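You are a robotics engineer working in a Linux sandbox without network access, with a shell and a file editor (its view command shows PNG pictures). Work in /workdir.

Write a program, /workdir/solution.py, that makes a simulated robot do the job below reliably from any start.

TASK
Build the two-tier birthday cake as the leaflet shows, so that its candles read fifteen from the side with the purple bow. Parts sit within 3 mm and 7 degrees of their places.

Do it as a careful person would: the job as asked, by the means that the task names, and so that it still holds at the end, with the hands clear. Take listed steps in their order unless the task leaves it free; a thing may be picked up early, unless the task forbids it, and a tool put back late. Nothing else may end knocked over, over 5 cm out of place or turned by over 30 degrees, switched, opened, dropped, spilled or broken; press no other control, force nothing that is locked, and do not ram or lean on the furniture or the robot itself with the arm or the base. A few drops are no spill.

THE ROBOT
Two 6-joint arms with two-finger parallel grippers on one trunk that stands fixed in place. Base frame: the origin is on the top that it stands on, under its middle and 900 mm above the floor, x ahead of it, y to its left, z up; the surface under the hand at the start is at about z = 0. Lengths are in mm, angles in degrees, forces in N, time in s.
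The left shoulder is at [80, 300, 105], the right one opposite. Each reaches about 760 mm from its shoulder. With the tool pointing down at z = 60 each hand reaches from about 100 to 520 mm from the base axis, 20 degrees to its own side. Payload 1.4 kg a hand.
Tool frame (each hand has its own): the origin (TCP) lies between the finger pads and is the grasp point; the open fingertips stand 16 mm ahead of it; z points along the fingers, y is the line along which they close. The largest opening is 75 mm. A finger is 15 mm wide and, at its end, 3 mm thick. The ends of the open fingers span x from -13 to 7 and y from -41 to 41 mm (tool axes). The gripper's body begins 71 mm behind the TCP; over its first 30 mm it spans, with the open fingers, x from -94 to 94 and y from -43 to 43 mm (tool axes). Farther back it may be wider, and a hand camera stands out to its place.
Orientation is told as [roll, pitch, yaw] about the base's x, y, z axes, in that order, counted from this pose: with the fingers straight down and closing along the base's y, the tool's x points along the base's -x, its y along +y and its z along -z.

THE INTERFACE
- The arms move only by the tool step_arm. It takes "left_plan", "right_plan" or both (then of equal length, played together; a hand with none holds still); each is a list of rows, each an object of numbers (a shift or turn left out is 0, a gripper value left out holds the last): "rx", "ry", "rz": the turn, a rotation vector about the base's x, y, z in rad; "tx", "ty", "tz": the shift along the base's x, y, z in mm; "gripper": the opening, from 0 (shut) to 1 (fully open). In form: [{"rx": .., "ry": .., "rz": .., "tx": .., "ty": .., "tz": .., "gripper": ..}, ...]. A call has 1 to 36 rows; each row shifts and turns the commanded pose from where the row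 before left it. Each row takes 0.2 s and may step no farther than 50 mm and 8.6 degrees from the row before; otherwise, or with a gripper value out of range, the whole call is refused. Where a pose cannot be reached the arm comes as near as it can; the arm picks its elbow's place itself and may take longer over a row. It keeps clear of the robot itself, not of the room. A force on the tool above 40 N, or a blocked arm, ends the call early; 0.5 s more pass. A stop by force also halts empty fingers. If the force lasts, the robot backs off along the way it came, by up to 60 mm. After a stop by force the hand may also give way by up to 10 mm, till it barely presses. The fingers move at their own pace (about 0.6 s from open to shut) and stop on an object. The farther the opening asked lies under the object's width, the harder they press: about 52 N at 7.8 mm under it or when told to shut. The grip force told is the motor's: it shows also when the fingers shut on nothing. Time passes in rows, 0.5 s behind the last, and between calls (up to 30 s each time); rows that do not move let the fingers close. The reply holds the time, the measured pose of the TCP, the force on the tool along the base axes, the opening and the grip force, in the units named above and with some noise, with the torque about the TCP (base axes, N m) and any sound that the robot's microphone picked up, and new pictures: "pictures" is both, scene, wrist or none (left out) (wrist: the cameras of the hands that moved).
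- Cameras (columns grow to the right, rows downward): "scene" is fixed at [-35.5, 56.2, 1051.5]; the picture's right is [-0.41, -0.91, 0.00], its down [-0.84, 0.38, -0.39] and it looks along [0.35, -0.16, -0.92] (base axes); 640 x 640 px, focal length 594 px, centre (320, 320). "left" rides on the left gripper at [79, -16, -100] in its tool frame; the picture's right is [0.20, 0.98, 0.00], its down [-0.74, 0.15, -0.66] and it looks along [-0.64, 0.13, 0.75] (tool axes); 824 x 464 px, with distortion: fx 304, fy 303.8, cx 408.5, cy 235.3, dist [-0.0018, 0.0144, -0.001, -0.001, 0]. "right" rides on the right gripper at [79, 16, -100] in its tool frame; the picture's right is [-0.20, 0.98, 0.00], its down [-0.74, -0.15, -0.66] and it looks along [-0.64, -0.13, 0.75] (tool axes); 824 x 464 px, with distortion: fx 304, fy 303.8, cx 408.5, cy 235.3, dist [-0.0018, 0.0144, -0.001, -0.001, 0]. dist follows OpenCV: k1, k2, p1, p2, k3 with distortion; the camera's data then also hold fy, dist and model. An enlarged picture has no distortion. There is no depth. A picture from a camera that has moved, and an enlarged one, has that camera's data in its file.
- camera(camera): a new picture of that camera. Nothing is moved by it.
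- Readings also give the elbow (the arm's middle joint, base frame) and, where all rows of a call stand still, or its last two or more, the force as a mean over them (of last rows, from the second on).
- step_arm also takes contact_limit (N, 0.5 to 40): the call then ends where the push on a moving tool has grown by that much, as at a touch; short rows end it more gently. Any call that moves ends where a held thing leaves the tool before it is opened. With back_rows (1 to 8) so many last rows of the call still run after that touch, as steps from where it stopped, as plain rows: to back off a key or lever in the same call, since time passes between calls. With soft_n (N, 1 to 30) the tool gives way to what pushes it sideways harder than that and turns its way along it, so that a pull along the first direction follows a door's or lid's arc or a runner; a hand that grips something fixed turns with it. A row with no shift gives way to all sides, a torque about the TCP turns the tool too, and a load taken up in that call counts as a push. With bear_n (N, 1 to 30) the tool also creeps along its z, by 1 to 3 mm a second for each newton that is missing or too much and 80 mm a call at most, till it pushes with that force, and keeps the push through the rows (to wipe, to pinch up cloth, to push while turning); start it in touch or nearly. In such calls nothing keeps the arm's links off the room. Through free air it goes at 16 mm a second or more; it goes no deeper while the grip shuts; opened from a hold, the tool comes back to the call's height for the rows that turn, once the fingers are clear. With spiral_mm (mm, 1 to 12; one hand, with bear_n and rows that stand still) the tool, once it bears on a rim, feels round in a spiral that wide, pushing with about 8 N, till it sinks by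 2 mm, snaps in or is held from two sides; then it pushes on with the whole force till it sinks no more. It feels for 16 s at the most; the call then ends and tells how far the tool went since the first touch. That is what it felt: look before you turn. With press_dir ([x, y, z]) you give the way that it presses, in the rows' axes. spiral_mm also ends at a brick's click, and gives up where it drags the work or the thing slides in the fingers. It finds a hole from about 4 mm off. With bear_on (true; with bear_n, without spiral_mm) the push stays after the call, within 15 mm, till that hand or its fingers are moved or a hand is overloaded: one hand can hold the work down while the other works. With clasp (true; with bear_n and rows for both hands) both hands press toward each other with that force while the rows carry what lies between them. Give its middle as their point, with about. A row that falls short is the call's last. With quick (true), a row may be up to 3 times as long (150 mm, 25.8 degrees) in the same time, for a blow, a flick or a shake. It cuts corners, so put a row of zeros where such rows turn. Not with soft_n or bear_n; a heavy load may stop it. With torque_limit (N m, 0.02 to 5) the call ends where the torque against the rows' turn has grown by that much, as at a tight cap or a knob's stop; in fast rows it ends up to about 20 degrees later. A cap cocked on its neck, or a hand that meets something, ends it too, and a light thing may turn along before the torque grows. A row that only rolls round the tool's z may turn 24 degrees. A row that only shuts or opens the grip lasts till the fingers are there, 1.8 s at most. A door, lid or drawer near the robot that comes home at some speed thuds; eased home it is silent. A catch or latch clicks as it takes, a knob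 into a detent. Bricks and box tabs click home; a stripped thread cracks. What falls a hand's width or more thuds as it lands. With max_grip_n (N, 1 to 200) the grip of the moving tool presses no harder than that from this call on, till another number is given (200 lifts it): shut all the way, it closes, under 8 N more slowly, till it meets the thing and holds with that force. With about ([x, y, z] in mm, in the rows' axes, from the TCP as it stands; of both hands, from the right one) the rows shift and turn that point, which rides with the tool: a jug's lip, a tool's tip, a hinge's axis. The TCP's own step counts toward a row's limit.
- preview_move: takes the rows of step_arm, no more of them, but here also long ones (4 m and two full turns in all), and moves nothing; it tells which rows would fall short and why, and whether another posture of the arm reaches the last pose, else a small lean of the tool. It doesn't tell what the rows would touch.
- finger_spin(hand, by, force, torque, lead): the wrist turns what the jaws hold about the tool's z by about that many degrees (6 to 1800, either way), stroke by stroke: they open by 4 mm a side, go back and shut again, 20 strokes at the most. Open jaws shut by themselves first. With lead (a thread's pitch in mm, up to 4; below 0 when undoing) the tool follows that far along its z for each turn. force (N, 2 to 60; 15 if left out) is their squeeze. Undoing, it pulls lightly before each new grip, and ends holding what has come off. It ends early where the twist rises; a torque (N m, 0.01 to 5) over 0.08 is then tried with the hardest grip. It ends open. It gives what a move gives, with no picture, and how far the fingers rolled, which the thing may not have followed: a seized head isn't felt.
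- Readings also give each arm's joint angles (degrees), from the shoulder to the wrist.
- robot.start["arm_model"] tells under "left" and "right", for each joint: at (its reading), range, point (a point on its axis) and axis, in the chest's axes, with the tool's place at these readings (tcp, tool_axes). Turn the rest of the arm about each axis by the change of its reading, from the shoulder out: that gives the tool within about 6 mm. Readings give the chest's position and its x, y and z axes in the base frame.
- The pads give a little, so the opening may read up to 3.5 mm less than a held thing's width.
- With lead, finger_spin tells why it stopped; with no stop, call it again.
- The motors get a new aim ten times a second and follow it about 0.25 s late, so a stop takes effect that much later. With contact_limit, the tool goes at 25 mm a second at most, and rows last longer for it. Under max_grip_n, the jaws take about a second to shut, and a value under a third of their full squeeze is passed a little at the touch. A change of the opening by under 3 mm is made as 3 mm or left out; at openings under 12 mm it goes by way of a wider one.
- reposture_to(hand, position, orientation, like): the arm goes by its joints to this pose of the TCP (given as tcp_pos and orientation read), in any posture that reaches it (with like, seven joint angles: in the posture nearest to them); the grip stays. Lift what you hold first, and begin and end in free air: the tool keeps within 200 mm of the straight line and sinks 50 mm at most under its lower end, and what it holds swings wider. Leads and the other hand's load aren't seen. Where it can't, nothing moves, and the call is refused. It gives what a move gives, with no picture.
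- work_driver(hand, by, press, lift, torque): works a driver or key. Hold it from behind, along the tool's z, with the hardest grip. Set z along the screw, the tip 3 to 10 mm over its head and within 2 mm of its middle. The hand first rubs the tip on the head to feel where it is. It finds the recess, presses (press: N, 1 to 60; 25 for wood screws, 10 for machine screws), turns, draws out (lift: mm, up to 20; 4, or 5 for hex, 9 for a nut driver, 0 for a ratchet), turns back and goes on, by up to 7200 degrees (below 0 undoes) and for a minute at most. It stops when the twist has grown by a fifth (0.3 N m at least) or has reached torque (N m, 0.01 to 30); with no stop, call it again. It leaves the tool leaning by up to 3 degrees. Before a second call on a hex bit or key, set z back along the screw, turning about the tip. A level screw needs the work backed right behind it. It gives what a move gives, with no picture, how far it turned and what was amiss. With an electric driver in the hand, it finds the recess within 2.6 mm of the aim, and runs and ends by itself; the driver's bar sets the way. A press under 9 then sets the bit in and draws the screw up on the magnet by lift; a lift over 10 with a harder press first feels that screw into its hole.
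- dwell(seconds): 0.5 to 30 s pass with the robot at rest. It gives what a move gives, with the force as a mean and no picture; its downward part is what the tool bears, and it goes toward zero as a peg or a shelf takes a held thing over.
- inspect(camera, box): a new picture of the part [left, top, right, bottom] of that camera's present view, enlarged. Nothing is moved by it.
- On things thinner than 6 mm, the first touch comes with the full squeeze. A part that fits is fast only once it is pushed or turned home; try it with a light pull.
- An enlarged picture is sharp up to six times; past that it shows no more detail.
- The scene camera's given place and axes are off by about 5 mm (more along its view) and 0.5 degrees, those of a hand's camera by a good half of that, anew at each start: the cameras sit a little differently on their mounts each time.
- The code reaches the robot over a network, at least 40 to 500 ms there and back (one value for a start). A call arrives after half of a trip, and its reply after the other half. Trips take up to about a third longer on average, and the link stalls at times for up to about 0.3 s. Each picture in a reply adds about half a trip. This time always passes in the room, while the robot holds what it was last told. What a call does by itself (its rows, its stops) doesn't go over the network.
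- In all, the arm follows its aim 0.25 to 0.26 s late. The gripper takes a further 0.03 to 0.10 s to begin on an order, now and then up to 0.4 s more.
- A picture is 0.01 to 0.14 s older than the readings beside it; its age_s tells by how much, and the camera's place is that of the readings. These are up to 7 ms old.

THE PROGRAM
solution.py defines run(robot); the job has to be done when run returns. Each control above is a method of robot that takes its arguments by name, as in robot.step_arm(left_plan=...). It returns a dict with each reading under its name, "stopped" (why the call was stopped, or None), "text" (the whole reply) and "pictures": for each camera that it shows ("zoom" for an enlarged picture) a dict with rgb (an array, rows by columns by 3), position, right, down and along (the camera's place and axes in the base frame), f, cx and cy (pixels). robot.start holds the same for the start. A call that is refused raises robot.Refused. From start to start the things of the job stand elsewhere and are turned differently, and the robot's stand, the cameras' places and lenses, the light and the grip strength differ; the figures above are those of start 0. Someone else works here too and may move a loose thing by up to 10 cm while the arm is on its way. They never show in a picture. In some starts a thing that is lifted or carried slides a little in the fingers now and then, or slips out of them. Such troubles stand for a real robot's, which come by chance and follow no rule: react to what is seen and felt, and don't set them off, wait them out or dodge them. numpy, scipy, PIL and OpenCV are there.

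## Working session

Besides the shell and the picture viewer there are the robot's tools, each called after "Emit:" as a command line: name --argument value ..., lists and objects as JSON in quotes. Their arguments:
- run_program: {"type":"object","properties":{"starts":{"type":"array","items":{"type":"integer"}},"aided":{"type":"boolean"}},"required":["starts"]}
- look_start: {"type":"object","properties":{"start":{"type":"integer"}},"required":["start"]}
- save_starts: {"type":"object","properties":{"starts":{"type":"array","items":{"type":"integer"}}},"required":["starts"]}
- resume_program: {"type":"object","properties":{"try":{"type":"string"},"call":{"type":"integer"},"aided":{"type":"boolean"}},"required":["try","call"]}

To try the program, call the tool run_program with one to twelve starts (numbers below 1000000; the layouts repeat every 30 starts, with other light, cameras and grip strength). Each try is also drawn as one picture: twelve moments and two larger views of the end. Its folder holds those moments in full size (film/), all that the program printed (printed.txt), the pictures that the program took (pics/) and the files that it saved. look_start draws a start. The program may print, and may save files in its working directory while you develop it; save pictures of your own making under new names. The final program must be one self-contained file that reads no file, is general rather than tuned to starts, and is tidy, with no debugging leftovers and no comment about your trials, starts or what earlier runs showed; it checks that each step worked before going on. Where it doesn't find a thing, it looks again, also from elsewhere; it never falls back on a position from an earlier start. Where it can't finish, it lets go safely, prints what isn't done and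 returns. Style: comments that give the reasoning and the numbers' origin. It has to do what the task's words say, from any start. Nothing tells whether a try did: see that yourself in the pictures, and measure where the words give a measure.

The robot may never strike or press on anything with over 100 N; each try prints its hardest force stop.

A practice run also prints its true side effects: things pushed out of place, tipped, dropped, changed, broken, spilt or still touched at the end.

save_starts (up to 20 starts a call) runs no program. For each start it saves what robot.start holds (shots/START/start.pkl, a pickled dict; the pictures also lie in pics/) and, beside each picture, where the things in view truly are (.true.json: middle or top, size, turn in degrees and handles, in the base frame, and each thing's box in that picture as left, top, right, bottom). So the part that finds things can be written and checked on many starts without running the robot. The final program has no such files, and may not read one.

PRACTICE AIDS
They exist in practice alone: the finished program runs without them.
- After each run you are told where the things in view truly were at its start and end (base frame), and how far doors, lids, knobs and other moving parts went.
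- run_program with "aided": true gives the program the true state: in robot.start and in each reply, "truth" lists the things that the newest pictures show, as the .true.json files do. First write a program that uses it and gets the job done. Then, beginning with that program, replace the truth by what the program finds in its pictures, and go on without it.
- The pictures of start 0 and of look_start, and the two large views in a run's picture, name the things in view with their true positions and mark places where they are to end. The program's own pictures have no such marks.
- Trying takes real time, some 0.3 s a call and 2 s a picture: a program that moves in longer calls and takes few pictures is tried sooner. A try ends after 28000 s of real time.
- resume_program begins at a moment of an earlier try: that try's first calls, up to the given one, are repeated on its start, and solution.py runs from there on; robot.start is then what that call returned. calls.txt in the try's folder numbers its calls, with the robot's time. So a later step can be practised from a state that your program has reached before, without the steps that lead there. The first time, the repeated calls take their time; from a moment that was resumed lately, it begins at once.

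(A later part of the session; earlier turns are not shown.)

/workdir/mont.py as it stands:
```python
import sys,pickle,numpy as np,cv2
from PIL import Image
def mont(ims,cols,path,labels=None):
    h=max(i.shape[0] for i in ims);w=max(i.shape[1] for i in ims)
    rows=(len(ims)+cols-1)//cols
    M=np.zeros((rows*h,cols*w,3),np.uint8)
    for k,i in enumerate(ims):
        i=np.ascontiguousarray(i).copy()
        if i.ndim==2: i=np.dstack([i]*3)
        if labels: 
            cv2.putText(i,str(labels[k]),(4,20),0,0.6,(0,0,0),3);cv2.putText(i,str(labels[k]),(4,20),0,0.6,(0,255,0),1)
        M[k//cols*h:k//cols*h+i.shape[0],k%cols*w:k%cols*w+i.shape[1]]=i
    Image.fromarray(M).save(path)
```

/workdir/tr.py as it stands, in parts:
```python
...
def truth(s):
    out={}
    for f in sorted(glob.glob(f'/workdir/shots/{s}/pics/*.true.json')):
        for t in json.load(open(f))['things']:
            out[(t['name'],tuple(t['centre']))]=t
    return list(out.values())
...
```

```bash
cd /workdir && cat src/c_vision.py
```

```text
# ---------------------------------------------------------------- pictures

# For each colour the ranges of log(red / green), log(blue / green) and log(green) that it keeps
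# in light and shade, each with the width of its soft ends.
ANY = (-9, 9, 1)
COLOURS = {
    "white": ((-0.09, 0.07, 0.04), (-0.1, 0.08, 0.04), (5.0, 9, 0.25)),
    "icing": ((-0.1, 0.5, 0.1), ANY, (4.6, 9, 0.3)),
    "pink": ((0.04, 0.6, 0.025), (-0.03, 0.3, 0.04), (4.2, 9, 0.3)),
    "wood": ((0.14, 0.8, 0.06), (-0.8, -0.03, 0.06), (2.8, 5.2, 0.2)),
    "gold": ((0.0, 0.7, 0.06), (-9, -0.55, 0.15), (3.3, 9, 0.3)),
    "yellow": ((-0.08, 0.3, 0.08), (-9, -0.45, 0.15), (4.0, 9, 0.3)),
    "red": ((0.75, 9, 0.15), (-0.25, 0.5, 0.1), ANY),
    "green": ((-9, -0.2, 0.1), (-9, -0.2, 0.1), (3.5, 9, 0.3)),
    "purple": ((0.4, 9, 0.15), (0.4, 9, 0.1), ANY),
}


def likeness(rgb, colour):
    """How well white-balanced pixels fit a colour, from 0 to 1."""
    r, g, b = (np.log(rgb[..., k] + 6) for k in range(3))
    fit = 1
    for x, (low, high, width) in zip((r - g, b - g, g), COLOURS[colour]):
        fit = fit * np.clip(0.5 + np.minimum(x - low, high - x) / (2 * width), 0, 1)
    return fit


class View:
    """One picture of a hand camera, with the state of both arms when it was taken."""

    def __init__(self, hand, picture, arms):
        self.hand, self.arms = hand, arms
        self.rgb = np.ascontiguousarray(picture["rgb"][..., :3])
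        self.f = np.array([picture["f"], picture.get("fy", picture["f"])])
        self.centre = np.array([picture["cx"], picture["cy"]]) - 0.5
        self.dist = np.array(picture.get("dist", np.zeros(5)), float)
        self.size = np.array(self.rgb.shape[1::-1])
        # Steel, tiles and walls fill most of any picture and are grey: they show the colour cast.
        sample = self.rgb[::6, ::6].reshape(-1, 3).astype(np.float32) + 1
        grey = sample[(sample.min(1) > 50) & (sample.max(1) < 235) & (sample.max(1) < 1.3 * sample.min(1))]
        self.cast = np.median(grey / grey[:, 1:2], axis=0) if len(grey) > 200 else np.ones(3, np.float32)

    def pixels(self, points):
        """Pixels of points given in the camera's frame; those behind it land far outside."""
        depth = np.maximum(points[..., 2], 1e-3)
        x, y = np.clip(points[..., 0] / depth, -3, 3), np.clip(points[..., 1] / depth, -3, 3)
        k1, k2, p1, p2, k3 = self.dist
        r2 = x * x + y * y
        radial = 1 + r2 * (k1 + r2 * (k2 + r2 * k3))
        return np.stack([x * radial + 2 * p1 * x * y + p2 * (r2 + 2 * x * x),
                         y * radial + p1 * (r2 + 2 * y * y) + 2 * p2 * x * y], -1) * self.f + self.centre

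    def rays(self, pixels):
        K = np.array([[self.f[0], 0, self.centre[0]], [0, self.f[1], self.centre[1]], [0, 0, 1]])
        flat = cv2.undistortPoints(np.asarray(pixels, float).reshape(-1, 1, 2), K, self.dist).reshape(-1, 2)
        return np.c_[flat, np.ones(len(flat))]

    def shows(self, pixels, margin=3):
        return ((pixels > margin) & (pixels < self.size - 1 - margin)).all(-1)

    def colours(self, pixels):
        """White-balanced colours at a 2-dimensional array of pixels."""
        return cv2.remap(self.rgb, pixels.astype(np.float32), None, cv2.INTER_LINEAR,
                         borderMode=cv2.BORDER_REPLICATE).astype(np.float32) / self.cast


def outline(shape, eye, step):
    """Points on a shape's outlines as seen from `eye`, about `step` mm apart, in its own frame.

    Gives the points, the directions of the outline there, the ways that lead off the colour,
    the colours and the model's roughness.
    """
    rows = []
    for piece in shape.pieces:
        if piece.colour is None:
            continue
        sight = -piece.planes[np.argmax(piece.planes[:, :3] @ eye + piece.planes[:, 3]), :3]
        flat = (piece.corners - eye) @ frame(sight, (0.36, 0.48, 0.8))
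        if flat[:, 2].min() < 0.1:
            continue
        loop = piece.corners[cv2.convexHull((flat[:, :2] / flat[:, 2:]).astype(np.float32), returnPoints=False)[:, 0]]
        edges = np.roll(loop, -1, 0) - loop
        ends = np.cumsum(np.linalg.norm(cross(edges, unit(loop - eye)), axis=1) + 1e-6)
        at = np.arange(step / 2, ends[-1], step)
        k = np.searchsorted(ends, at)
        points = loop[k] + edges[k] * (1 - (ends[k] - at) / np.diff(ends, prepend=0)[k])[:, None]
        rows.append((points, unit(edges[k]), points - piece.centre, piece))
    for mark in shape.marks:
        if unit(eye - mark.points[0]) @ mark.normal > 0.2:
            rows.append((mark.points, mark.tangents, mark.outward, mark))
    if not rows:
        return None
    points, tangents, outward = (np.vstack([row[k] for row in rows]) for k in range(3))
    counts = [len(row[0]) for row in rows]
    off = unit(cross(points - eye, tangents))
    off *= np.sign((off * outward).sum(1))[:, None]
    on_piece = np.repeat([isinstance(row[3], Piece) for row in rows], counts)
    colours = np.repeat([row[3].colour for row in rows], counts)
    keep = ~shape.solids.hide(eye, points + 0.3 * off * on_piece[:, None] + 4 * unit(eye - points) * ~on_piece[:, None], -0.2)
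    # Where the same colour goes on behind an edge, the edge does not show.
    for colour in set(colours[on_piece]):
        which = np.flatnonzero(keep & on_piece & (colours == colour))
        same = [p.colour == colour for p in shape.pieces]
        solids = Solids(shape.solids.planes[same], shape.solids.centres[same], shape.solids.radii[same])
        keep[which] = ~solids.hide(eye, eye + 3 * (points[which] + 0.8 * off[which] - eye))
    return points[keep], tangents[keep], off[keep], colours[keep], np.repeat([row[3].rough for row in rows], counts)[keep]


class Lines:
    """Short lines across a shape's outline in one view, scored for where the true edge lies."""

    def __init__(self, view, shape, T, hidden, spread_):
        """T: the shape in the camera's frame; spread_: the covariance of its twist."""
        self.count = 0
        eye = inv(T)[:3, 3]
        distance = np.linalg.norm(eye - shape.middle[:3, 3])
        found = outline(shape, eye, max(2.5 * distance / view.f[0], shape.radius / 22))
        if found is None or len(found[0]) == 0:
            return
        points, tangents, off = found[:3]
        self.whole = len(points)
        pixels, along, beside = view.pixels(apply(T, np.stack([points, points + 0.1 * tangents, points + 0.1 * off])))
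        keep = view.shows(pixels)
        keep[keep] = ~hidden(points[keep])
        if keep.sum() < 8:
            return
        points, _, off, self.colours, rough = (a[keep] for a in found)
        self.pixels, along = pixels[keep], unit((along - pixels)[keep])
        normals = along[:, ::-1] * (1, -1)
        scale = (normals * (beside - pixels)[keep]).sum(1) / 0.1
        self.normals, scale = normals * np.sign(scale)[:, None], np.abs(scale)
        self.count, self.points = len(points), points
        self.J = np.hstack([off, cross(points - shape.middle[:3, 3], off)]) * scale[:, None]
        self.noise = np.hypot(0.4, rough * scale)
        self.doubt = np.sqrt(((self.J @ spread_) * self.J).sum(1))
        self.reach = int(np.clip(3 * np.percentile(self.doubt, 80) + 2 * self.noise.max() + 2, 4, 40))
        self.score_edges(view, along)

    def score_edges(self, view, along):
        """An edge is a sharp change that has the colour on its inner side and not on its outer."""
        t = np.arange(-self.reach - 3, self.reach + 4)
        grid = self.pixels[:, None] + t[:, None] * self.normals[:, None]
        rgb = sum(view.colours(grid + k * along[:, None]) for k in (-0.8, 0, 0.8)) / 3
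        fits = np.zeros(rgb.shape[:2], np.float32)
        for colour in set(self.colours):
            fits[self.colours == colour] = likeness(rgb[self.colours == colour], colour)
        change = rgb[:, 2:] - rgb[:, :-2]
        grey = change.mean(-1, keepdims=True)
        sharp = np.sqrt(grey[..., 0] ** 2 + 2 * ((change - grey) ** 2).sum(-1))
        before, here, after = sharp[:, 1:-3], sharp[:, 2:-2], sharp[:, 3:-1]
        inner, outer = np.maximum(fits[:, :-6], fits[:, 1:-5]), np.minimum(fits[:, 6:], fits[:, 5:-1])
        score = here / (here + 14) * (0.1 + 0.9 * inner) * (1 - 0.6 * outer)
        self.score = np.where((here >= before) & (here > after), score, 0)
        self.where = t[3:-3] + np.clip(0.5 * (after - before) / (2 * here - before - after + 1e-6), -0.5, 0.5)

    def search(self, twist, spread_, rng):
        """The twist, within the spread, that puts the most outline on edges (cross-entropy method)."""
        root = np.linalg.cholesky(spread_ + 1e-12 * np.eye(6))
        rows = np.arange(self.count)
        mean, cloud = np.linalg.solve(root, twist), np.eye(6) * 1.2
        for blur in np.geomspace(max(self.reach / 7, 1.0), 1.0, 5):
            t = np.arange(-self.reach, self.reach + 1)
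            near = np.exp(-0.5 * ((t[:, None] - t) / blur) ** 2).astype(np.float32)
            field = np.pad(np.sqrt(np.sqrt(self.score.astype(np.float32) ** 4 @ near ** 4)), ((0, 0), (1, 1)))
            tries = np.vstack([mean, mean + rng.standard_normal((400, 6)) @ cloud.T])
            shifts = np.rint((tries @ root.T - twist) @ self.J.T).astype(int) + self.reach + 1
            merit = 60 * field[rows, np.clip(shifts, 0, 2 * self.reach + 2)].mean(1) - 0.5 * (tries ** 2).sum(1)
            best = tries[np.argsort(-merit)[:25]]
            mean, cloud = best[0], np.linalg.cholesky(np.cov(best.T) + 1e-4 * np.eye(6))
        return root @ mean

    def refine(self, twist, spread_):
        """Least squares on the nearest good edges: the twist, its information and the share that fits.

        Blur and exposure move all edges outward or inward alike; that shift is a seventh unknown.
        """
        J = np.c_[self.J, np.ones(self.count)]
        prior = np.zeros((7, 7))
        prior[:6, :6], prior[6, 6] = np.linalg.inv(spread_), 1 / 0.3 ** 2
        start = np.r_[twist, 0]
        x, rows = start.copy(), np.arange(self.count)
        for slack in (1.5, 1.2, 0.9, 0.7, 0.6, 0.6):
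            miss = self.where - (J @ (x - start))[:, None]
            pull = self.score * np.exp(-0.5 * (miss / np.hypot(slack, self.noise)[:, None]) ** 2)
            k = pull.argmax(1)
            self.trust = pull[rows, k] / (pull[rows, k] + 0.15) * 1.15
            # Neighbouring points err alike: a whole outline counts as 25 independent ones at most.
            weight = self.trust / self.noise ** 2 * min(1, 25 / self.count)
            H = (J.T * weight) @ J
            x = x + np.linalg.solve(H + prior, J.T @ (weight * miss[rows, k]) - prior @ x)
        self.edges = self.where[rows, k]
        information = H[:6, :6] - np.outer(H[:6, 6], H[6, :6]) / (H[6, 6] + prior[6, 6])
        return x[:6], information, float(np.minimum(pull[rows, k] / 0.35, 1).mean())


# ---------------------------------------------------------------- the filter

class ArmState:
    """An arm at one moment: joint readings, their last direction of travel, opening and load."""

    def __init__(self, q, travel, width, load=0.0):
        self.q, self.travel, self.width, self.load = q, travel, width, load


class Thing:
    """A shape with its pose: in the base frame, or in the tool frame of the hand that holds it."""

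    def __init__(self, shape, T):
        self.shape, self.T, self.hand, self.index = shape, T, None, None


# An arm's unknowns: joint offsets, give under weight (per N m), play, the camera's twist on its
# mount, the twist of the arm's foot, and a remainder for each joint that holds only near the
# present posture. Means and spreads are those that calibrations of this robot come to.
OFFSET, GIVE, PLAY, MOUNT, FOOT, REST = (slice(6 * k, 6 * k + 6) for k in range(6))
REST_SPREAD = np.array([0.12, 0.06, 0.08, 0.14, 0.14, 0.15]) * DEG
ARM_MEAN = np.r_[np.array([0, 0, -0.5, 0, 0, 0, 0, 0.07, 0.15, 0.26, 0.4, 0, -0.16, -0.03, 0, -0.06, -0.1, -0.09]) * DEG,
                 np.zeros(10), -1 * DEG, np.zeros(7)]
ARM_SPREAD = np.r_[np.array([0.4, 0.8, 1, 3, 2, 3, 0.001, 0.06, 0.15, 0.25, 0.4, 0.001, *[0.06] * 6]) * DEG,
                   [2.5] * 3, [0.25 * DEG] * 3, 15, 6, 5, 0.4 * DEG, 0.6 * DEG, 0.01 * DEG, REST_SPREAD]
ARMS_SIZE = 2 * len(ARM_MEAN)


def carry(T):
    """6 x 6: a frame's twist as the twist of a pose T that rides on it."""
    R, p = T[:3, :3], T[:3, 3]
    return np.block([[R.T, (cross(np.eye(3), p) @ R).T], [np.zeros((3, 3)), R.T]])


class World:
    """A Kalman filter over the errors of both arms and the poses of all things."""

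    def __init__(self, arms):
        self.errors = {hand: ARM_MEAN.copy() for hand in HANDS}
        self.block = {"left": slice(0, ARMS_SIZE // 2), "right": slice(ARMS_SIZE // 2, ARMS_SIZE)}
        self.P = np.diag(np.tile(ARM_SPREAD ** 2, 2))
        self.things, self.first, self.arms = [], arms, arms
        self.rng = np.random.default_rng(0)

    # -- arms

    def arm_moved(self, hand, state):
        """Takes new readings. The remainder fades over some 25 degrees of travel."""
        before, self.arms = self.arms.get(hand), {**self.arms, hand: state}
        if before is not None:
            keep = np.exp(-np.linalg.norm(state.q - before.q) / (25 * DEG))
            rest = np.arange(len(self.P))[self.block[hand]][REST]
            self.errors[hand][REST] *= keep
            self.P[rest] *= keep
            self.P[:, rest] *= keep
            self.P[rest, rest] += (1 - keep ** 2) * REST_SPREAD ** 2

    def is_present(self, hand, state):
        return np.abs(state.q - self.arms[hand].q).max() < 0.5 * DEG

    def forget_arms(self):
        """Keeps of the arms only that the fingertips lay within some 3 mm of their first readings."""
        self.P[:ARMS_SIZE], self.P[:, :ARMS_SIZE] = 0, 0
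        self.P[:ARMS_SIZE, :ARMS_SIZE] = np.diag(np.tile(ARM_SPREAD ** 2, 2))
        for hand, state in self.first.items():
            T = self.tool(hand, self.first)
            effect, extra = self.arm_effect(hand, state, T)
            spread_, information = effect @ self.P @ effect.T + extra, np.diag([1 / 3 ** 2] * 3 + [0] * 3)
            miss = to_twist(inv(T) @ forward(hand, state.q))
            self.update(effect, spread_, information,
                        spread_ @ np.linalg.solve(np.eye(6) + information @ spread_, information @ miss))

    def foot(self, hand):
        return pose(BASE[hand]) @ from_twist(self.errors[hand][FOOT]) @ pose(-BASE[hand])

    def slip(self, hand, q, load, travel=0, rest=0):
        """By how much the joints truly stand off the readings q."""
        e = self.errors[hand]
        return e[OFFSET] + e[GIVE] * weight_torques(q, load) + e[PLAY] * travel + e[REST] * rest

    def true_joints(self, hand, state):
        return state.q + self.slip(hand, state.q, state.load, state.travel, self.is_present(hand, state))

    def tool(self, hand, arms=None):
        return self.foot(hand) @ forward(hand, self.true_joints(hand, (arms or self.arms)[hand]))

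    def chain_at(self, hand, q, load=0.0):
        """Where the tool and the joints truly are at readings q (..., 6)."""
        tool, points = chain(hand, q + self.slip(hand, q, load))
        return self.foot(hand) @ tool, apply(self.foot(hand), points)

    def readings_for(self, hand, T, load=0.0, travel=0, rest=0):
        """What the joints read when the tool truly stands at poses T (..., 4, 4)."""
        q = inverse(hand, inv(self.foot(hand)) @ T)
        return q - self.slip(hand, q - self.errors[hand][OFFSET], load, travel, rest)

    def mount(self, hand):
        return CAMERA[hand] @ from_twist(self.errors[hand][MOUNT])

    def camera(self, view):
        return self.tool(view.hand, view.arms) @ self.mount(view.hand)

    def arm_effect(self, hand, state, T):
        """How the unknowns move a pose T that rides on the hand, and the spread that they leave out."""
        T = inv(self.foot(hand)) @ T
        J = joint_twists(hand, self.true_joints(hand, state), T)
        present = self.is_present(hand, state)
        effect = np.zeros((6, len(self.P)))
        effect[:, self.block[hand]] = np.hstack([J, J * weight_torques(state.q, state.load), J * state.travel,
                                                 np.zeros((6, 6)), carry(shifted(T, -BASE[hand])), J * present])
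        return effect, (J * REST_SPREAD ** 2) @ J.T * (not present)

    def arm_solids(self, hand, state, with_camera=True):
        return arm_solids(hand, self.true_joints(hand, state), state.width, with_camera).at(self.foot(hand))

    # -- things

    def add(self, shape, T, spread_):
        thing = Thing(shape, T)
        thing.index = slice(len(self.P), len(self.P) + 6)
        self.P = np.pad(self.P, (0, 6))
        self.things.append(thing)
        self.reset(thing, T, spread_)
        return thing

    def remove(self, thing):
        keep = np.delete(np.arange(len(self.P)), thing.index)
        self.P = self.P[np.ix_(keep, keep)]
        self.things.remove(thing)
        for k, other in enumerate(self.things):
            other.index = slice(ARMS_SIZE + 6 * k, ARMS_SIZE + 6 * k + 6)

    def reset(self, thing, T, spread_):
        thing.T = T
        self.P[thing.index] = self.P[:, thing.index] = 0
        self.loosen(thing, spread_)

    def loosen(self, thing, spread_):
        """Adds doubt: (mm, degrees) for all axes alike, or six numbers along the thing's own."""
        spread_ = np.repeat(spread_, 6 // len(spread_)) * np.repeat([1, DEG], 3)
        if thing.shape.round:
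            spread_[5] = 1e-3
        self.P[thing.index, thing.index] += np.diag(spread_ ** 2)

    def where(self, thing, arms=None):
        return self.tool(thing.hand, arms) @ thing.T if thing.hand else thing.T

    def hand_to(self, thing, hand):
        """From now on the thing rides on this hand, or on none."""
        T = self.where(thing)
        change = np.eye(len(self.P))
        for holder, sign in ((thing.hand, 1), (hand, -1)):
            if holder:
                change[thing.index] += sign * self.arm_effect(holder, self.arms[holder], T @ thing.shape.middle)[0]
        self.P = change @ self.P @ change.T
        thing.hand, thing.T = hand, inv(self.tool(hand)) @ T if hand else T

    def solids(self, without=(), arms=None):
        return [t.shape.solids.at(self.where(t, arms)) for t in self.things if t not in without]

    def blockers(self, view, without=()):
        arms = [self.arm_solids(hand, state, hand != view.hand) for hand, state in view.arms.items()]
        return Solids.join(arms + self.solids(without, view.arms))

    # -- measuring

    def seen_from(self, view, thing):
        """The thing in the camera's frame, how the unknowns move it there, and its spread there."""
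        T = inv(self.camera(view)) @ self.where(thing, view.arms)
        middle = self.where(thing, view.arms) @ thing.shape.middle
        effect, extra = np.zeros((6, len(self.P))), np.diag([0.1 ** 2] * 3 + [(0.05 * DEG) ** 2] * 3)
        effect[:, thing.index] = np.eye(6)
        if thing.hand != view.hand:
            for hand, sign in ((thing.hand, 1), (view.hand, -1)):
                if hand:
                    part, more = self.arm_effect(hand, view.arms[hand], middle)
                    effect, extra = effect + sign * part, extra + more
        effect[:, self.block[view.hand]][:, MOUNT] = -carry(T @ thing.shape.middle)
        return T, effect, effect @ self.P @ effect.T + extra

    def fit(self, view, thing, guess=None):
        """Fits the outline in one view. Gives the lines and what they tell, or None if out of sight."""
        T, effect, spread_ = self.seen_from(view, thing)
        shape, middle = thing.shape, thing.shape.middle
        centre = (T @ middle)[:3, 3]
        if centre[2] < -shape.radius or angle_between(centre, UP) > 1.0 + shape.radius / np.linalg.norm(centre):
            return None
        camera = self.camera(view)
        blockers = self.blockers(view, [thing])
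        twist = np.zeros(6) if guess is None else to_twist(inv(T @ middle) @ guess @ middle)
        small = np.diag([0.3 ** 2] * 3 + [(0.2 * DEG) ** 2] * 3)
        for turn in range(4):
            now = T @ middle @ from_twist(twist) @ inv(middle)
            wide = turn == 0 and guess is None
            lines = Lines(view, shape, now, lambda points: blockers.hide(camera[:3, 3], apply(camera @ now, points), 0.7),
                          spread_ if wide else small)
            if not lines.count:
                return None
            before = twist
            if wide and lines.reach > 5:
                twist = lines.search(twist, spread_, self.rng)
                continue
            twist, lines.information, lines.share = lines.refine(twist, spread_)
            if np.abs(lines.J @ (twist - before)).max() < 1.0:
                break
        lines.twist, lines.effect, lines.spread = twist, effect, spread_
        lines.T = T @ middle @ from_twist(twist) @ inv(middle)
        lines.surprise = float(np.sqrt(twist @ np.linalg.solve(spread_, twist)))
        return lines

    def update(self, effect, spread_, information, twist):
        """The Kalman update for a relative pose that was found to be off by `twist`."""
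        gain = self.P @ effect.T
        step = gain @ np.linalg.solve(spread_, twist)
        self.P = self.P - gain @ np.linalg.solve(np.eye(6) + information @ spread_, information) @ gain.T
        self.P = (self.P + self.P.T) / 2
        for hand in HANDS:
            self.errors[hand] += step[self.block[hand]]
        for thing in self.things:
            thing.T = thing.T @ thing.shape.middle @ from_twist(step[thing.index]) @ inv(thing.shape.middle)

    def measure(self, view, thing, guess=None, need=0.5):
        """Fits a thing and, if at least `need` of its outline is found, learns from it."""
        lines = self.fit(view, thing, guess)
        if lines is not None and lines.share >= need:
            self.update(lines.effect, lines.spread, lines.information, lines.twist)
        return lines
```

```bash
cd /workdir && cat src/d_find.py dv.py exp/t6.py kin0.py tr.py
```

```text
# ---------------------------------------------------------------- finding things

ON_TABLE = (8, 8, 0.2, 0.1, 0.1, 4)     # the doubt about a flat thing just found: it cannot tip or float


def spot_big_cake(world, view):
    """The large cake in the camera's frame, up to quarter turns, from the holes in its top."""
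    pink = likeness(cv2.GaussianBlur(view.rgb, (0, 0), 0.7) / view.cast, "pink") > 0.5
    contours, tree = cv2.findContours(pink.astype(np.uint8), cv2.RETR_CCOMP, cv2.CHAIN_APPROX_NONE)
    spots = []
    for contour, links in zip(contours, tree[0] if contours else ()):
        if links[3] >= 0 and len(contour) > 12:
            centre, (short, long_), _ = cv2.fitEllipse(contour)
            if short > 0.25 * long_ and abs(cv2.contourArea(contour) / (np.pi * short * long_ / 4) - 1) < 0.1:
                spots.append(centre)
    if len(spots) < 6:
        return None
    camera, rays = world.camera(view), view.rays(spots)
    down = rays @ camera[:3, :3].T
    rays, down = rays[down[:, 2] < -0.1], down[down[:, 2] < -0.1]
    on_top = (camera[:3, 3] + down * ((BIG_TOP - camera[2, 3]) / down[:, 2:])) @ (1, 1j, 0)
    holes = np.array([(x, y, BIG_TOP) for x, y in PILLAR_HOLES + sum(ROSE_HOLES.values(), [])])
    model, best = holes @ (1, 1j, 0), None
    # Any two spots may be neighbouring pillar holes; the other holes have to bear that out.
    for a, b in itertools.permutations(on_top, 2):
        turn = (b - a) / (model[1] - model[0])
        if 0.75 < abs(turn) < 1.3:
            apart = np.abs((a + (model - model[0]) * turn)[:, None] - on_top)
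            cost = np.minimum(apart.min(1), 14).sum()
            if (apart.min(1) < 14).sum() >= 6 and (best is None or cost < best[0]):
                best = cost, apart.min(1) < 14, apart.argmin(1), a - model[0] * turn, np.angle(turn)
    if best is None:
        return None
    _, found, match, centre, yaw = best
    start = to_twist(inv(camera) @ pose((centre.real, centre.imag, 0), rot(2, yaw)))
    _, turn, shift = cv2.solvePnP(holes[found], rays[match[found], :2].copy(), np.eye(3), None,
                                  start[3:].copy(), start[:3].copy(), True)
    T = from_twist(np.r_[shift.ravel(), turn.ravel()])
    seen = apply(T, holes[found])
    return T if np.abs(seen / seen[:, 2:] - rays[match[found]]).max() * view.f[0] < 2 else None


def quarter_turn_nearest(T, like):
    return T @ pose(R=rot(2, np.round(to_twist(inv(T) @ like)[5] / (np.pi / 2)) * np.pi / 2))


def upright(T):
    return pose((T[0, 3], T[1, 3], 0), rot(2, np.arctan2(T[1, 0] - T[0, 1], T[0, 0] + T[1, 1])))


class Votes:
    """For each cell of a box, how far the views that see it agree that it has each colour."""

    def __init__(self, world, views, colours, low, high, cell, without=()):
        self.low, self.cell = np.array(low, float), cell
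        axes = [np.arange(a, b + 0.01, cell, dtype=np.float32) for a, b in zip(low, high)]
        shape = tuple(len(a) for a in axes)
        cells = np.stack(np.meshgrid(*axes, indexing="ij"), -1).reshape(shape[0], -1, 3)
        sums, self.seen = {c: np.zeros(cells.shape[:2], np.float32) for c in colours}, np.zeros(cells.shape[:2], np.float32)
        for view in views:
            camera = world.camera(view)
            # The known solids' depth, for every sixth pixel.
            coarse = np.stack(np.meshgrid(*(np.arange(0, n + 5, 6) for n in view.size)), -1)
            depth = world.blockers(view, without).first_hit(camera[:3, 3], unit(view.rays(coarse)) @ camera[:3, :3].T, 1)
            depth = np.minimum(depth, 5000).reshape(coarse.shape[:2]).astype(np.float32)
            local = (cells - camera[:3, 3].astype(np.float32)) @ camera[:3, :3].astype(np.float32)
            pixels = view.pixels(local).astype(np.float32)
            distance = np.sqrt(np.einsum("ijk,ijk->ij", local, local))
            free = distance < cv2.remap(depth, pixels / 6, None, cv2.INTER_NEAREST) + 6
            weight = free * view.shows(pixels) * np.minimum(1, 450 / distance)
            self.seen += weight
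            rgb = view.rgb / view.cast
            for colour in colours:
                sums[colour] += weight * cv2.remap(likeness(rgb, colour), pixels, None, cv2.INTER_LINEAR)
        # Half a doubting view is added, so that a cell seen once cannot win outright.
        self.share = {c: (sums[c] / (self.seen + 0.5)).reshape(shape) for c in colours}
        self.seen = self.seen.reshape(shape)

    def at(self, colour, points):
        index = np.moveaxis((points - self.low) / self.cell, -1, 0)
        return ndimage.map_coordinates(self.share[colour], index, order=1)


def find_flat(votes, colour, rim, xs, ys):
    """The level pose, facing the robot within 25 degrees, that has the colour just inside a rim."""
    inward = unit(rim.mean(0) - rim)
    best, steps = np.zeros(3), (xs, ys, np.arange(-25, 26, 5))
    for _ in range(2):
        tries = best + np.stack(np.meshgrid(*steps), -1).reshape(-1, 3)
        T = pose(tries * (1, 1, 0), rot(2, np.pi + tries[:, 2] * DEG))
        merit = (votes.at(colour, apply(T, rim + 14 * inward))
                 - votes.at(colour, apply(T, rim - 14 * inward))).mean(1)
        best, steps = tries[merit.argmax()], (np.arange(-12, 13, 3), np.arange(-12, 13, 3), np.arange(-5, 5.1, 1.25))
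    return T[merit.argmax()], merit.max()


def recalibrate(world, fits):
    """Learns all anew from earlier fits: the arms' errors are too large for one linear step."""
    for thing in world.things:
        world.reset(thing, upright(thing.T), (30, 30, 0.2, 0.1, 0.1, 8))
    world.forget_arms()
    for view, thing, T in fits:
        world.measure(view, thing, T)


def find_landmarks(world, views):
    """Finds the large cake, the boards and the leaflet and, from their looks, the arms' errors."""
    spotted = [(view, T) for view in views for T in [spot_big_cake(world, view)] if T is not None]
    if not spotted:
        return None
    places = np.array([(world.camera(view) @ T)[:3, 3] for view, T in spotted])
    view, T = spotted[np.linalg.norm(places - np.median(places, axis=0), axis=1).argmin()]
    cake = world.add(BIG_CAKE, upright(world.camera(view) @ T), ON_TABLE)
    expected = [world.seen_from(view, cake)[0] for view, _ in spotted]
    fits = [(view, cake, quarter_turn_nearest(T, near)) for (view, T), near in zip(spotted, expected)
            if np.linalg.norm(T[:3, 3] - near[:3, 3]) < 120]
    for _ in range(2):
        recalibrate(world, fits)

    votes = Votes(world, views, ["wood", "white"], (60, -700, 8), (800, 640, 280), 12)
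    plank = border([(140, -130, 10), (140, 130, 10), (-140, 130, 10), (-140, -130, 10)], 30)
    searches = [(BOARDS[hand], "wood", plank, np.arange(160, 600, 15), SIDE[hand] * np.arange(60, 600, 15))
                for hand in HANDS]
    searches.append((LEAFLET, "white", border(PAGE, 45), np.arange(400, 700, 15), np.arange(-450, 250, 15)))
    for shape, *search in searches:
        T, merit = find_flat(votes, *search)
        if merit > 0.25:
            world.add(shape, T, ON_TABLE)
    for _ in range(2):
        fitted = {(view, thing) for view, thing, _ in fits}
        for view, thing in itertools.product(views, world.things):
            lines = None if (view, thing) in fitted else world.measure(view, thing, need=0.6)
            if lines is not None and lines.share >= 0.6:
                fits.append((view, thing, lines.T))
        recalibrate(world, fits)
    return cake
# development helpers
import os,sys,glob,json,pickle,time,subprocess
os.environ.setdefault('OMP_NUM_THREADS','1');os.environ.setdefault('OPENBLAS_NUM_THREADS','1')
exec(open('/workdir/build.py').read(),{})
sys.path.insert(0,'/workdir/build');sys.path.insert(0,'/workdir')
import sol
from sol import *
from PIL import Image
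from mont import mont
np.set_printoptions(linewidth=220,suppress=True,precision=2)
def loadrun(run):
    d=f'/workdir/runs/{run}';L=pickle.load(open(d+'/log.pkl','rb'));fs={}
    for f in sorted(glob.glob(d+'/pics/*.png'),key=lambda f:int(os.path.basename(f).split('_')[0])):
        fs.setdefault(os.path.basename(f)[:-4].split('_',1)[1],[]).append(f)
    for n,k,r in L:
        for c,p in r['pictures'].items():
            f=fs[c].pop(0)
            if 'rgb' not in p: p['rgb']=np.array(Image.open(f).convert('RGB'))
    return L
SURV=[0,1,32,5,6,9,10,11,12,18,20,24]
def tool_reading(r,h): return pose(r[h+'_tcp_pos'],Rotation.from_euler('xyz',r[h+'_orientation'],degrees=True).as_matrix()@TOOL_DOWN)
def views_of(L):
    V=[];st={};T={}
    for n,k,r in L:
        for t in r.get('truth',[]): T[(t['name'],tuple(t['centre']))]=t
        if 'left_tcp_pos' in r:
            for h in HANDS:
                q=inverse(h,tool_reading(r,h));tr=np.zeros(6)
                if h in st: tr=np.clip(st[h].travel+(q-st[h].q)/(.5*DEG),-1,1)
                st[h]=ArmState(q,tr,r[h+'_gripper_width'])
        for c,p in r['pictures'].items():
            if c in HANDS: V.append(View(c,p,dict(st)))
    return V,list(T.values())
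def draw(view,lines,im=None,s=1):
    im=cv2.resize(view.rgb,None,fx=s,fy=s,interpolation=cv2.INTER_CUBIC) if im is None else im
    if lines is not None:
        for p,n,e,t in zip(lines.pixels,lines.normals,lines.edges,lines.trust):
            a=(p+.5)*s-.5;cv2.circle(im,(int(a[0]*16),int(a[1]*16)),int(16*max(.6,s/3)),(0,255,0) if t>.6 else (255,0,0),-1,cv2.LINE_AA,4)
    return im
def crop(view,lines,size=300,pad=12):
    lo=lines.pixels.min(0);hi=lines.pixels.max(0);c=(lo+hi)/2;w=(hi-lo).max()/2+pad;s=size/(2*w)
    M=np.array([[s,0,size/2-s*c[0]],[0,s,size/2-s*c[1]]]);im=cv2.warpAffine(view.rgb,M,(size,size),flags=cv2.INTER_CUBIC)
    for p,t in zip(lines.pixels,lines.trust):
        a=M@np.r_[p,1];cv2.circle(im,(int(a[0]*16),int(a[1]*16)),20,(0,255,0) if t>.6 else (255,0,255),-1,cv2.LINE_AA,4)
    return im
def truthT(t,dz=0): return pose((t['centre'][0],t['centre'][1],dz),rot(2,(t['yaw']-90)*DEG))
def named(TR,n): return [t for t in TR if t['name']==n]
def rectv(w,v,T,xr,yr,s=2,g=10,gain=1.3,axes=(0,1)):
    xs=np.arange(xr[0],xr[1],1/s);ys=np.arange(yr[1],yr[0],-1/s)
    X=T[:3,3]+xs[None,:,None]*T[:3,axes[0]]+ys[:,None,None]*T[:3,axes[1]]
    u=v.pixels(apply(inv(w.camera(v)),X));im=cv2.remap(v.rgb,u.astype(np.float32),None,cv2.INTER_CUBIC)
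    im=(255*(im/255.)**(1/gain)).astype(np.uint8);o=im.copy()
    for x in range(int(np.ceil(xr[0]/g))*g,int(xr[1]),g): a=int(round((x-xr[0])*s));cv2.line(o,(a,0),(a,9999),(0,255,255),1)
    for y in range(int(np.ceil(yr[0]/g))*g,int(yr[1]),g): a=int(round((yr[1]-y)*s));cv2.line(o,(0,a),(9999,a),(0,255,255),1)
    im=cv2.addWeighted(im,.7,o,.3,0);gg=g*(1 if g*s>34 else 2)
    for x in range(int(np.ceil(xr[0]/gg))*gg,int(xr[1]),gg): cv2.putText(im,str(x),(int((x-xr[0])*s)+1,11),0,.38,(255,255,0),1)
    for y in range(int(np.ceil(yr[0]/gg))*gg,int(yr[1]),gg): cv2.putText(im,str(y),(1,int((yr[1]-y)*s)-1),0,.38,(255,255,0),1)
    return im

def surveyed(s):
    V,TR=views_of(loadrun(f'007_start{s}'));w=World(V[0].arms);w.arms=V[-1].arms;cake=find_landmarks(w,V)
    tt=[truthT(named(TR,n)[0]) for n in ('large pink cake','dark trimmings board','dark tier board','leaflet')]
    cake.T=quarter_turn_nearest(cake.T,tt[0])
    a=np.array([complex(*T[:2,3]) for T in tt]);b=np.array([complex(*t.T[:2,3]) for t in w.things[:4]])
    r=((b-b.mean())*np.conj(a-a.mean())).sum();r/=abs(r);o=b.mean()-r*a.mean()
    w.G=pose((o.real,o.imag,0),rot(2,np.angle(r)));w.tt=tt   # true frame -> estimated frame
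    return w,V,TR
import sys;sys.path.insert(0,'/workdir')
from dv import *
for s in SURV:
    t0=time.process_time();w,V,TR=surveyed(s)
    print(s,round(time.process_time()-t0,1),(to_twist(w.G)*[1,1,1,1,1,57])[[0,1,5]].round(1),*[(to_twist(inv(w.G@T)@t.T)*[1,1,1,1,1,57])[[0,1,5]].round(1) for T,t in zip(w.tt,w.things)],'start tcp err',*[((inv(w.G)@w.tool(h,V[0].arms))[:3,3]-forward(h,V[0].arms[h].q)[:3,3]).round(0) for h in HANDS])
    pickle.dump((w,V,TR),open(f'tmp/w{s}.pkl','wb'))
import numpy as np, pickle, os
from scipy.spatial.transform import Rotation as Rot
D=np.pi/180
BASE={'left':np.array([60.,300.,0.]),'right':np.array([60.,-300.,0.])}
SG={'left':1,'right':-1}
R0=np.diag([-1.,1.,-1.])
TCP=np.array([44.1,0,166.]); L45=74.0
def rot(ax,a):
    a=np.asarray(a,float);c,s=np.cos(a),np.sin(a);R=np.zeros(a.shape+(3,3));i,j=(ax+1)%3,(ax+2)%3
    R[...,ax,ax]=1;R[...,i,i]=c;R[...,j,j]=c;R[...,i,j]=-s;R[...,j,i]=s;return R
def q_of(h,J):
    s=SG[h];return np.array([-s*J[0],J[1],J[3],J[4],s*(J[5]-90),s*J[6]])*D
def fk(h,q):
    q=np.asarray(q);th=np.pi-q[...,1]-q[...,2]-q[...,3];a=q[...,1]+q[...,2]
    r=20+264*np.sin(q[...,1])+245*np.sin(a)-60*np.cos(a)+L45*np.sin(th)
    z=105+264*np.cos(q[...,1])+245*np.cos(a)+60*np.sin(a)-L45*np.cos(th)
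    R=rot(2,q[...,0])@rot(1,-th)@rot(0,q[...,4])@rot(2,q[...,5])@R0
    return BASE[h]+np.stack([r*np.cos(q[...,0]),r*np.sin(q[...,0]),z],-1)+R@TCP,R
LF=np.hypot(245,60);AF=np.arctan2(60,245)
def ik(h,p,R):
    W=p-R@TCP-BASE[h];psi=np.arctan2(W[...,1],W[...,0]);M=rot(2,-psi)@R@R0
    phi=np.arcsin(np.clip(-M[...,1,2],-1,1));rho=np.arctan2(M[...,1,0],M[...,1,1]);th=np.arctan2(-M[...,0,2],M[...,2,2])
    r=np.hypot(W[...,0],W[...,1])-20-L45*np.sin(th);z=W[...,2]-105+L45*np.cos(th)
    c=(r*r+z*z-264**2-LF**2)/(2*264*LF);e=np.arccos(np.clip(c,-1,1))
    q2=np.arctan2(r,z)-np.arctan2(LF*np.sin(e),264+LF*np.cos(e));q3=e+AF
    q=np.stack([psi,q2,q3,np.pi-th-q2-q3,phi,rho],-1)
    return q,np.abs(c)<1
LO=np.array([-145,-88,16,-88,-88,-118])*D;HI=np.array([145,118,175,88,88,118])*D
def pose_of(r,h):
    return np.array(r[h+'_tcp_pos']),Rot.from_euler('xyz',r[h+'_orientation'],degrees=True).as_matrix()@R0
CAMP={'left':np.array([79.,-16,-100]),'right':np.array([79.,16,-100])}
CAMR={h:Rot.from_matrix(np.array([[s*.203,.979,0],[-.738,s*.153,-.657],[-.643,s*.1333,.754]]).T).as_matrix() for h,s in SG.items()}
class Log:
    def __init__(s,robot): s.r=robot;s.start=robot.start;s.Refused=robot.Refused;s.L=[('start',{},s.slim(robot.start))]
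    def slim(s,r): return dict(r,pictures={c:{k:v for k,v in p.items() if k!='rgb'} for c,p in r['pictures'].items()})
    def __getattr__(s,n):
        def f(**k):
            r=getattr(s.r,n)(**k);s.L.append((n,k,s.slim(r)));return r
        return f
    def save(s): pickle.dump(s.L,open('log.pkl','wb'))
class Bot:
    def __init__(s,robot):
        s.r=robot;s.last=robot.start;s.cmd={h:pose_of(robot.start,h) for h in SG}
    def q(s,h): return q_of(h,s.last[h+'_joint angles'])
    def qc(s,h): return ik(h,*s.cmd[h])[0]
    def rows(s,h,poses,g=None):
        p0,Ra=s.cmd[h];out=[]
        for p,R in poses:
            v=Rot.from_matrix(R@Ra.T).as_rotvec();d=p-p0
            out.append(dict(tx=d[0],ty=d[1],tz=d[2],rx=v[0],ry=v[1],rz=v[2]));p0,Ra=p,R
            out[-1]={k:float(x) for k,x in out[-1].items()}
            if g is not None: out[-1]['gripper']=g
        s.cmd[h]=(p0,Ra);return out
    def play(s,h,poses,g=None,**k):
        for i in range(0,len(poses),36):
            kk=dict(k)
            if i+36<len(poses): kk.pop('pictures',None)
            s.last=s.r.step_arm(**{h+'_plan':s.rows(h,poses[i:i+36],g)},**kk)
            if s.last['stopped'] or 'out of reach' in s.last['text']: print('STOP',s.last['text'])
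        return s.last
    def goq(s,h,q,hold=2,**k):
        q0=s.qc(h);t=np.linspace(0,1,200)[:,None];P,R=fk(h,q0+(q-q0)*t)
        st=np.maximum(np.linalg.norm(np.diff(P,axis=0),axis=1)/35,Rot.from_matrix(R[1:]@R[:-1].transpose(0,2,1)).magnitude()/(7.5*D))
        n=max(1,int(np.ceil(st.max()*199)));P,R=fk(h,q0+(q-q0)*np.linspace(0,1,n+1)[1:,None])
        ps=list(zip(P,R));return s.play(h,ps+[ps[-1]]*hold,**k)
    def gop(s,h,p,R=None,step=20,hold=2,**k):
        p0,Ra=s.cmd[h];R=Ra if R is None else R;v=Rot.from_matrix(R@Ra.T).as_rotvec();p=np.array(p,float)
        n=max(1,int(np.ceil(max(np.linalg.norm(p-p0)/step,np.linalg.norm(v)/(6*D)))))
        ps=[(p0+(p-p0)*i/n,Rot.from_rotvec(v*i/n).as_matrix()@Ra) for i in range(1,n+1)]
        return s.play(h,ps+[ps[-1]]*hold,**k)
def hull(h,q):
    p,R=fk(h,q)
    P=np.array([[0,41,16],[0,-41,16],[-94,43,-71],[-94,-43,-71],[10,43,-71],[10,-43,-71],[100,-SG[h]*16,-100],[90,-SG[h]*16,-75],[-84,0,-200],[0,0,-200]])
    return p[...,None,:]+P@np.swapaxes(R,-1,-2)
import json,glob,pickle
def truth(s):
    out={}
    for f in sorted(glob.glob(f'/workdir/shots/{s}/pics/*.true.json')):
        for t in json.load(open(f))['things']:
            out[(t['name'],tuple(t['centre']))]=t
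    return list(out.values())
S=[0,1,32]+list(range(3,30))
```

View /workdir/start0/pics/000_scene.png

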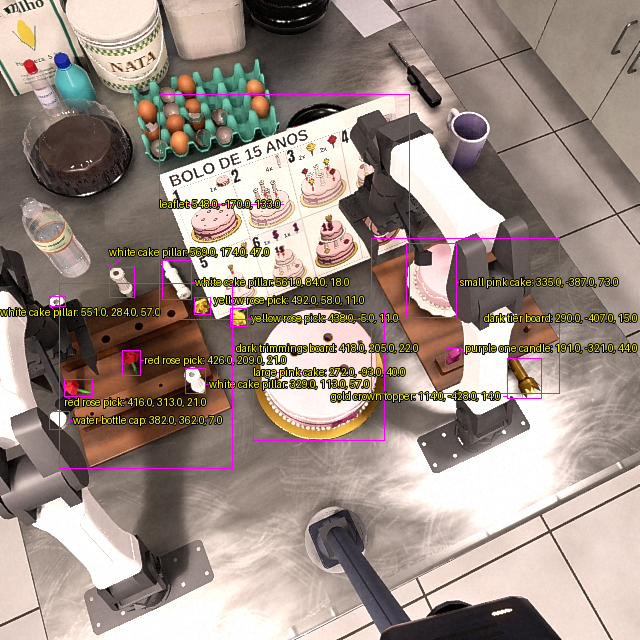

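```bash
cd /workdir && cat exp/t7.py mont.py; python3 - <<'E'
from tr import *
for t in truth(0): print({k:v for k,v in t.items() if k!='box'})
E
ls runs | tr '\n' ' '; ls tmp/*.pkl
```

```text
import sys;sys.path.insert(0,'/workdir')
from dv import *
ims=[]
for s in (0,1,5,18,20,24):
    w,V,TR=pickle.load(open(f'tmp/w{s}.pkl','rb'));T=w.things[0].T
    a=np.arange(-135,225,.5)*DEG;z=np.arange(80,0,-.87);N=np.stack(np.broadcast_arrays(np.cos(a),np.sin(a),0*z[:,None]),-1);X=apply(T,N*101+z[:,None,None]*UP);N=N@T[:3,:3].T
    best=np.zeros(X.shape[:2]);im=np.zeros(X.shape,np.uint8)
    for v in V:
        C=w.camera(v);u=v.pixels(apply(inv(C),X));d=C[:3,3]-X;q=(unit(d)*N).sum(-1)/np.linalg.norm(d,axis=-1)*v.shows(u)*~w.blockers(v,[w.things[0]]).hide(C[:3,3],X.reshape(-1,3)).reshape(best.shape)
        m=q>best;im[m]=cv2.remap(v.rgb,u.astype(np.float32),None,1)[m];best[m]=q[m]
    ims.append(im)
A=np.vstack(ims);ims=[]
for s in (0,24,12):
    w,V,TR=pickle.load(open(f'tmp/w{s}.pkl','rb'));t0=time.process_time()
    vo=Votes(w,V,['white','red','yellow','gold','purple','pink'],(60,-660,5),(740,600,110),5);print(time.process_time()-t0)
    m={c:v.max(2) for c,v in vo.share.items()}
    im=np.clip(sum(m[c][...,None]*k for c,k in (('white',(1,1,1)),('red',(1,0,0)),('yellow',(0,1,0)),('gold',(0,0,.7)),('purple',(1,0,1))))*255,0,255).astype(np.uint8)
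    ims.append(cv2.resize(im[::-1,::-1],None,fx=2,fy=2,interpolation=0))
B=np.vstack(ims);mont([A,B],2,'tmp/a.png')
import sys,pickle,numpy as np,cv2
from PIL import Image
def mont(ims,cols,path,labels=None):
    h=max(i.shape[0] for i in ims);w=max(i.shape[1] for i in ims)
    rows=(len(ims)+cols-1)//cols
    M=np.zeros((rows*h,cols*w,3),np.uint8)
    for k,i in enumerate(ims):
        i=np.ascontiguousarray(i).copy()
        if i.ndim==2: i=np.dstack([i]*3)
        if labels: 
            cv2.putText(i,str(labels[k]),(4,20),0,0.6,(0,0,0),3);cv2.putText(i,str(labels[k]),(4,20),0,0.6,(0,255,0),1)
        M[k//cols*h:k//cols*h+i.shape[0],k%cols*w:k%cols*w+i.shape[1]]=i
    Image.fromarray(M).save(path)
{'name': 'large pink cake', 'centre': [272.0, -93.0, 40.0], 'size': [240.0, 240.0, 80.0], 'yaw': -89.0, 'tilt': 0, 'foot_top_z': [0.0, 80.0]}
{'name': 'white cake pillar', 'centre': [551.0, 284.0, 57.0], 'size': [24.0, 24.0, 94.0], 'yaw': -131.0, 'tilt': 0, 'foot_top_z': [10.0, 104.0]}
{'name': 'white cake pillar', 'centre': [569.0, 174.0, 47.0], 'size': [24.0, 24.0, 94.0], 'yaw': -32.0, 'tilt': 0, 'foot_top_z': [0.0, 94.0]}
{'name': 'white cake pillar', 'centre': [561.0, 84.0, 18.0], 'size': [24.0, 24.0, 94.0], 'yaw': -80.0, 'tilt': 84, 'foot_top_z': [-1.0, 37.0]}
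{'name': 'white cake pillar', 'centre': [329.0, 113.0, 57.0], 'size': [24.0, 24.0, 94.0], 'yaw': -135.0, 'tilt': 0, 'foot_top_z': [10.0, 104.0]}
{'name': 'red rose pick', 'centre': [416.0, 313.0, 21.0], 'size': [32.0, 32.0, 48.0], 'yaw': -92.0, 'tilt': 65, 'foot_top_z': [-7.0, 49.0]}
{'name': 'red rose pick', 'centre': [426.0, 209.0, 21.0], 'size': [32.0, 32.0, 48.0], 'yaw': 84.0, 'tilt': 65, 'foot_top_z': [-7.0, 49.0]}
{'name': 'yellow rose pick', 'centre': [492.0, 58.0, 11.0], 'size': [32.0, 32.0, 48.0], 'yaw': 77.0, 'tilt': 65, 'foot_top_z': [-20.0, 42.0]}
{'name': 'yellow rose pick', 'centre': [438.0, -5.0, 11.0], 'size': [32.0, 32.0, 48.0], 'yaw': 163.0, 'tilt': 65, 'foot_top_z': [-17.0, 39.0]}
{'name': 'small pink cake', 'centre': [335.0, -387.0, 73.0], 'size': [148.0, 148.0, 102.0], 'yaw': -91.0, 'tilt': 0, 'foot_top_z': [22.0, 124.0]}
{'name': 'purple one candle', 'centre': [191.0, -321.0, 44.0], 'size': [23.0, 12.0, 64.0], 'yaw': -91.0, 'tilt': 0, 'foot_top_z': [12.0, 76.0]}
{'name': 'gold crown topper', 'centre': [114.0, -428.0, 14.0], 'size': [38.0, 38.0, 70.0], 'yaw': -47.0, 'tilt': 83, 'foot_top_z': [-11.0, 40.0]}
{'name': 'water bottle cap', 'centre': [382.0, 362.0, 7.0], 'size': [32.0, 32.0, 14.0], 'yaw': -90.0, 'tilt': 0, 'foot_top_z': [0.0, 14.0]}
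{'name': 'dark trimmings board', 'centre': [418.0, 205.0, 22.0], 'size': [260.0, 280.0, 44.0], 'yaw': -90.0, 'tilt': 0, 'foot_top_z': [0.0, 44.0]}
{'name': 'leaflet', 'centre': [548.0, -170.0, 133.0], 'size': [420.0, 193.0, 265.0], 'yaw': -90.0, 'tilt': 0, 'foot_top_z': [0.0, 265.0]}
{'name': 'dark tier board', 'centre': [290.0, -407.0, 15.0], 'size': [260.0, 280.0, 30.0], 'yaw': -91.0, 'tilt': 0, 'foot_top_z': [0.0, 30.0]}
003_start14 004_start14 004_start21 004_start22 005_start15 005_start3 006_start7 007_start0 007_start1 007_start10 007_start11 007_start12 007_start18 007_start20 007_start24 007_start32 007_start5 007_start6 007_start9 008_start14 009_start14 010_start10 010_start15 010_start22 010_start24 tmp/ba.pkl
tmp/obs14.pkl
tmp/obs21.pkl
tmp/obs22.pkl
tmp/w0.pkl
tmp/w1.pkl
tmp/w10.pkl
tmp/w11.pkl
tmp/w12.pkl
tmp/w18.pkl
tmp/w20.pkl
tmp/w24.pkl
tmp/w32.pkl
tmp/w5.pkl
tmp/w6.pkl
tmp/w9.pkl
```

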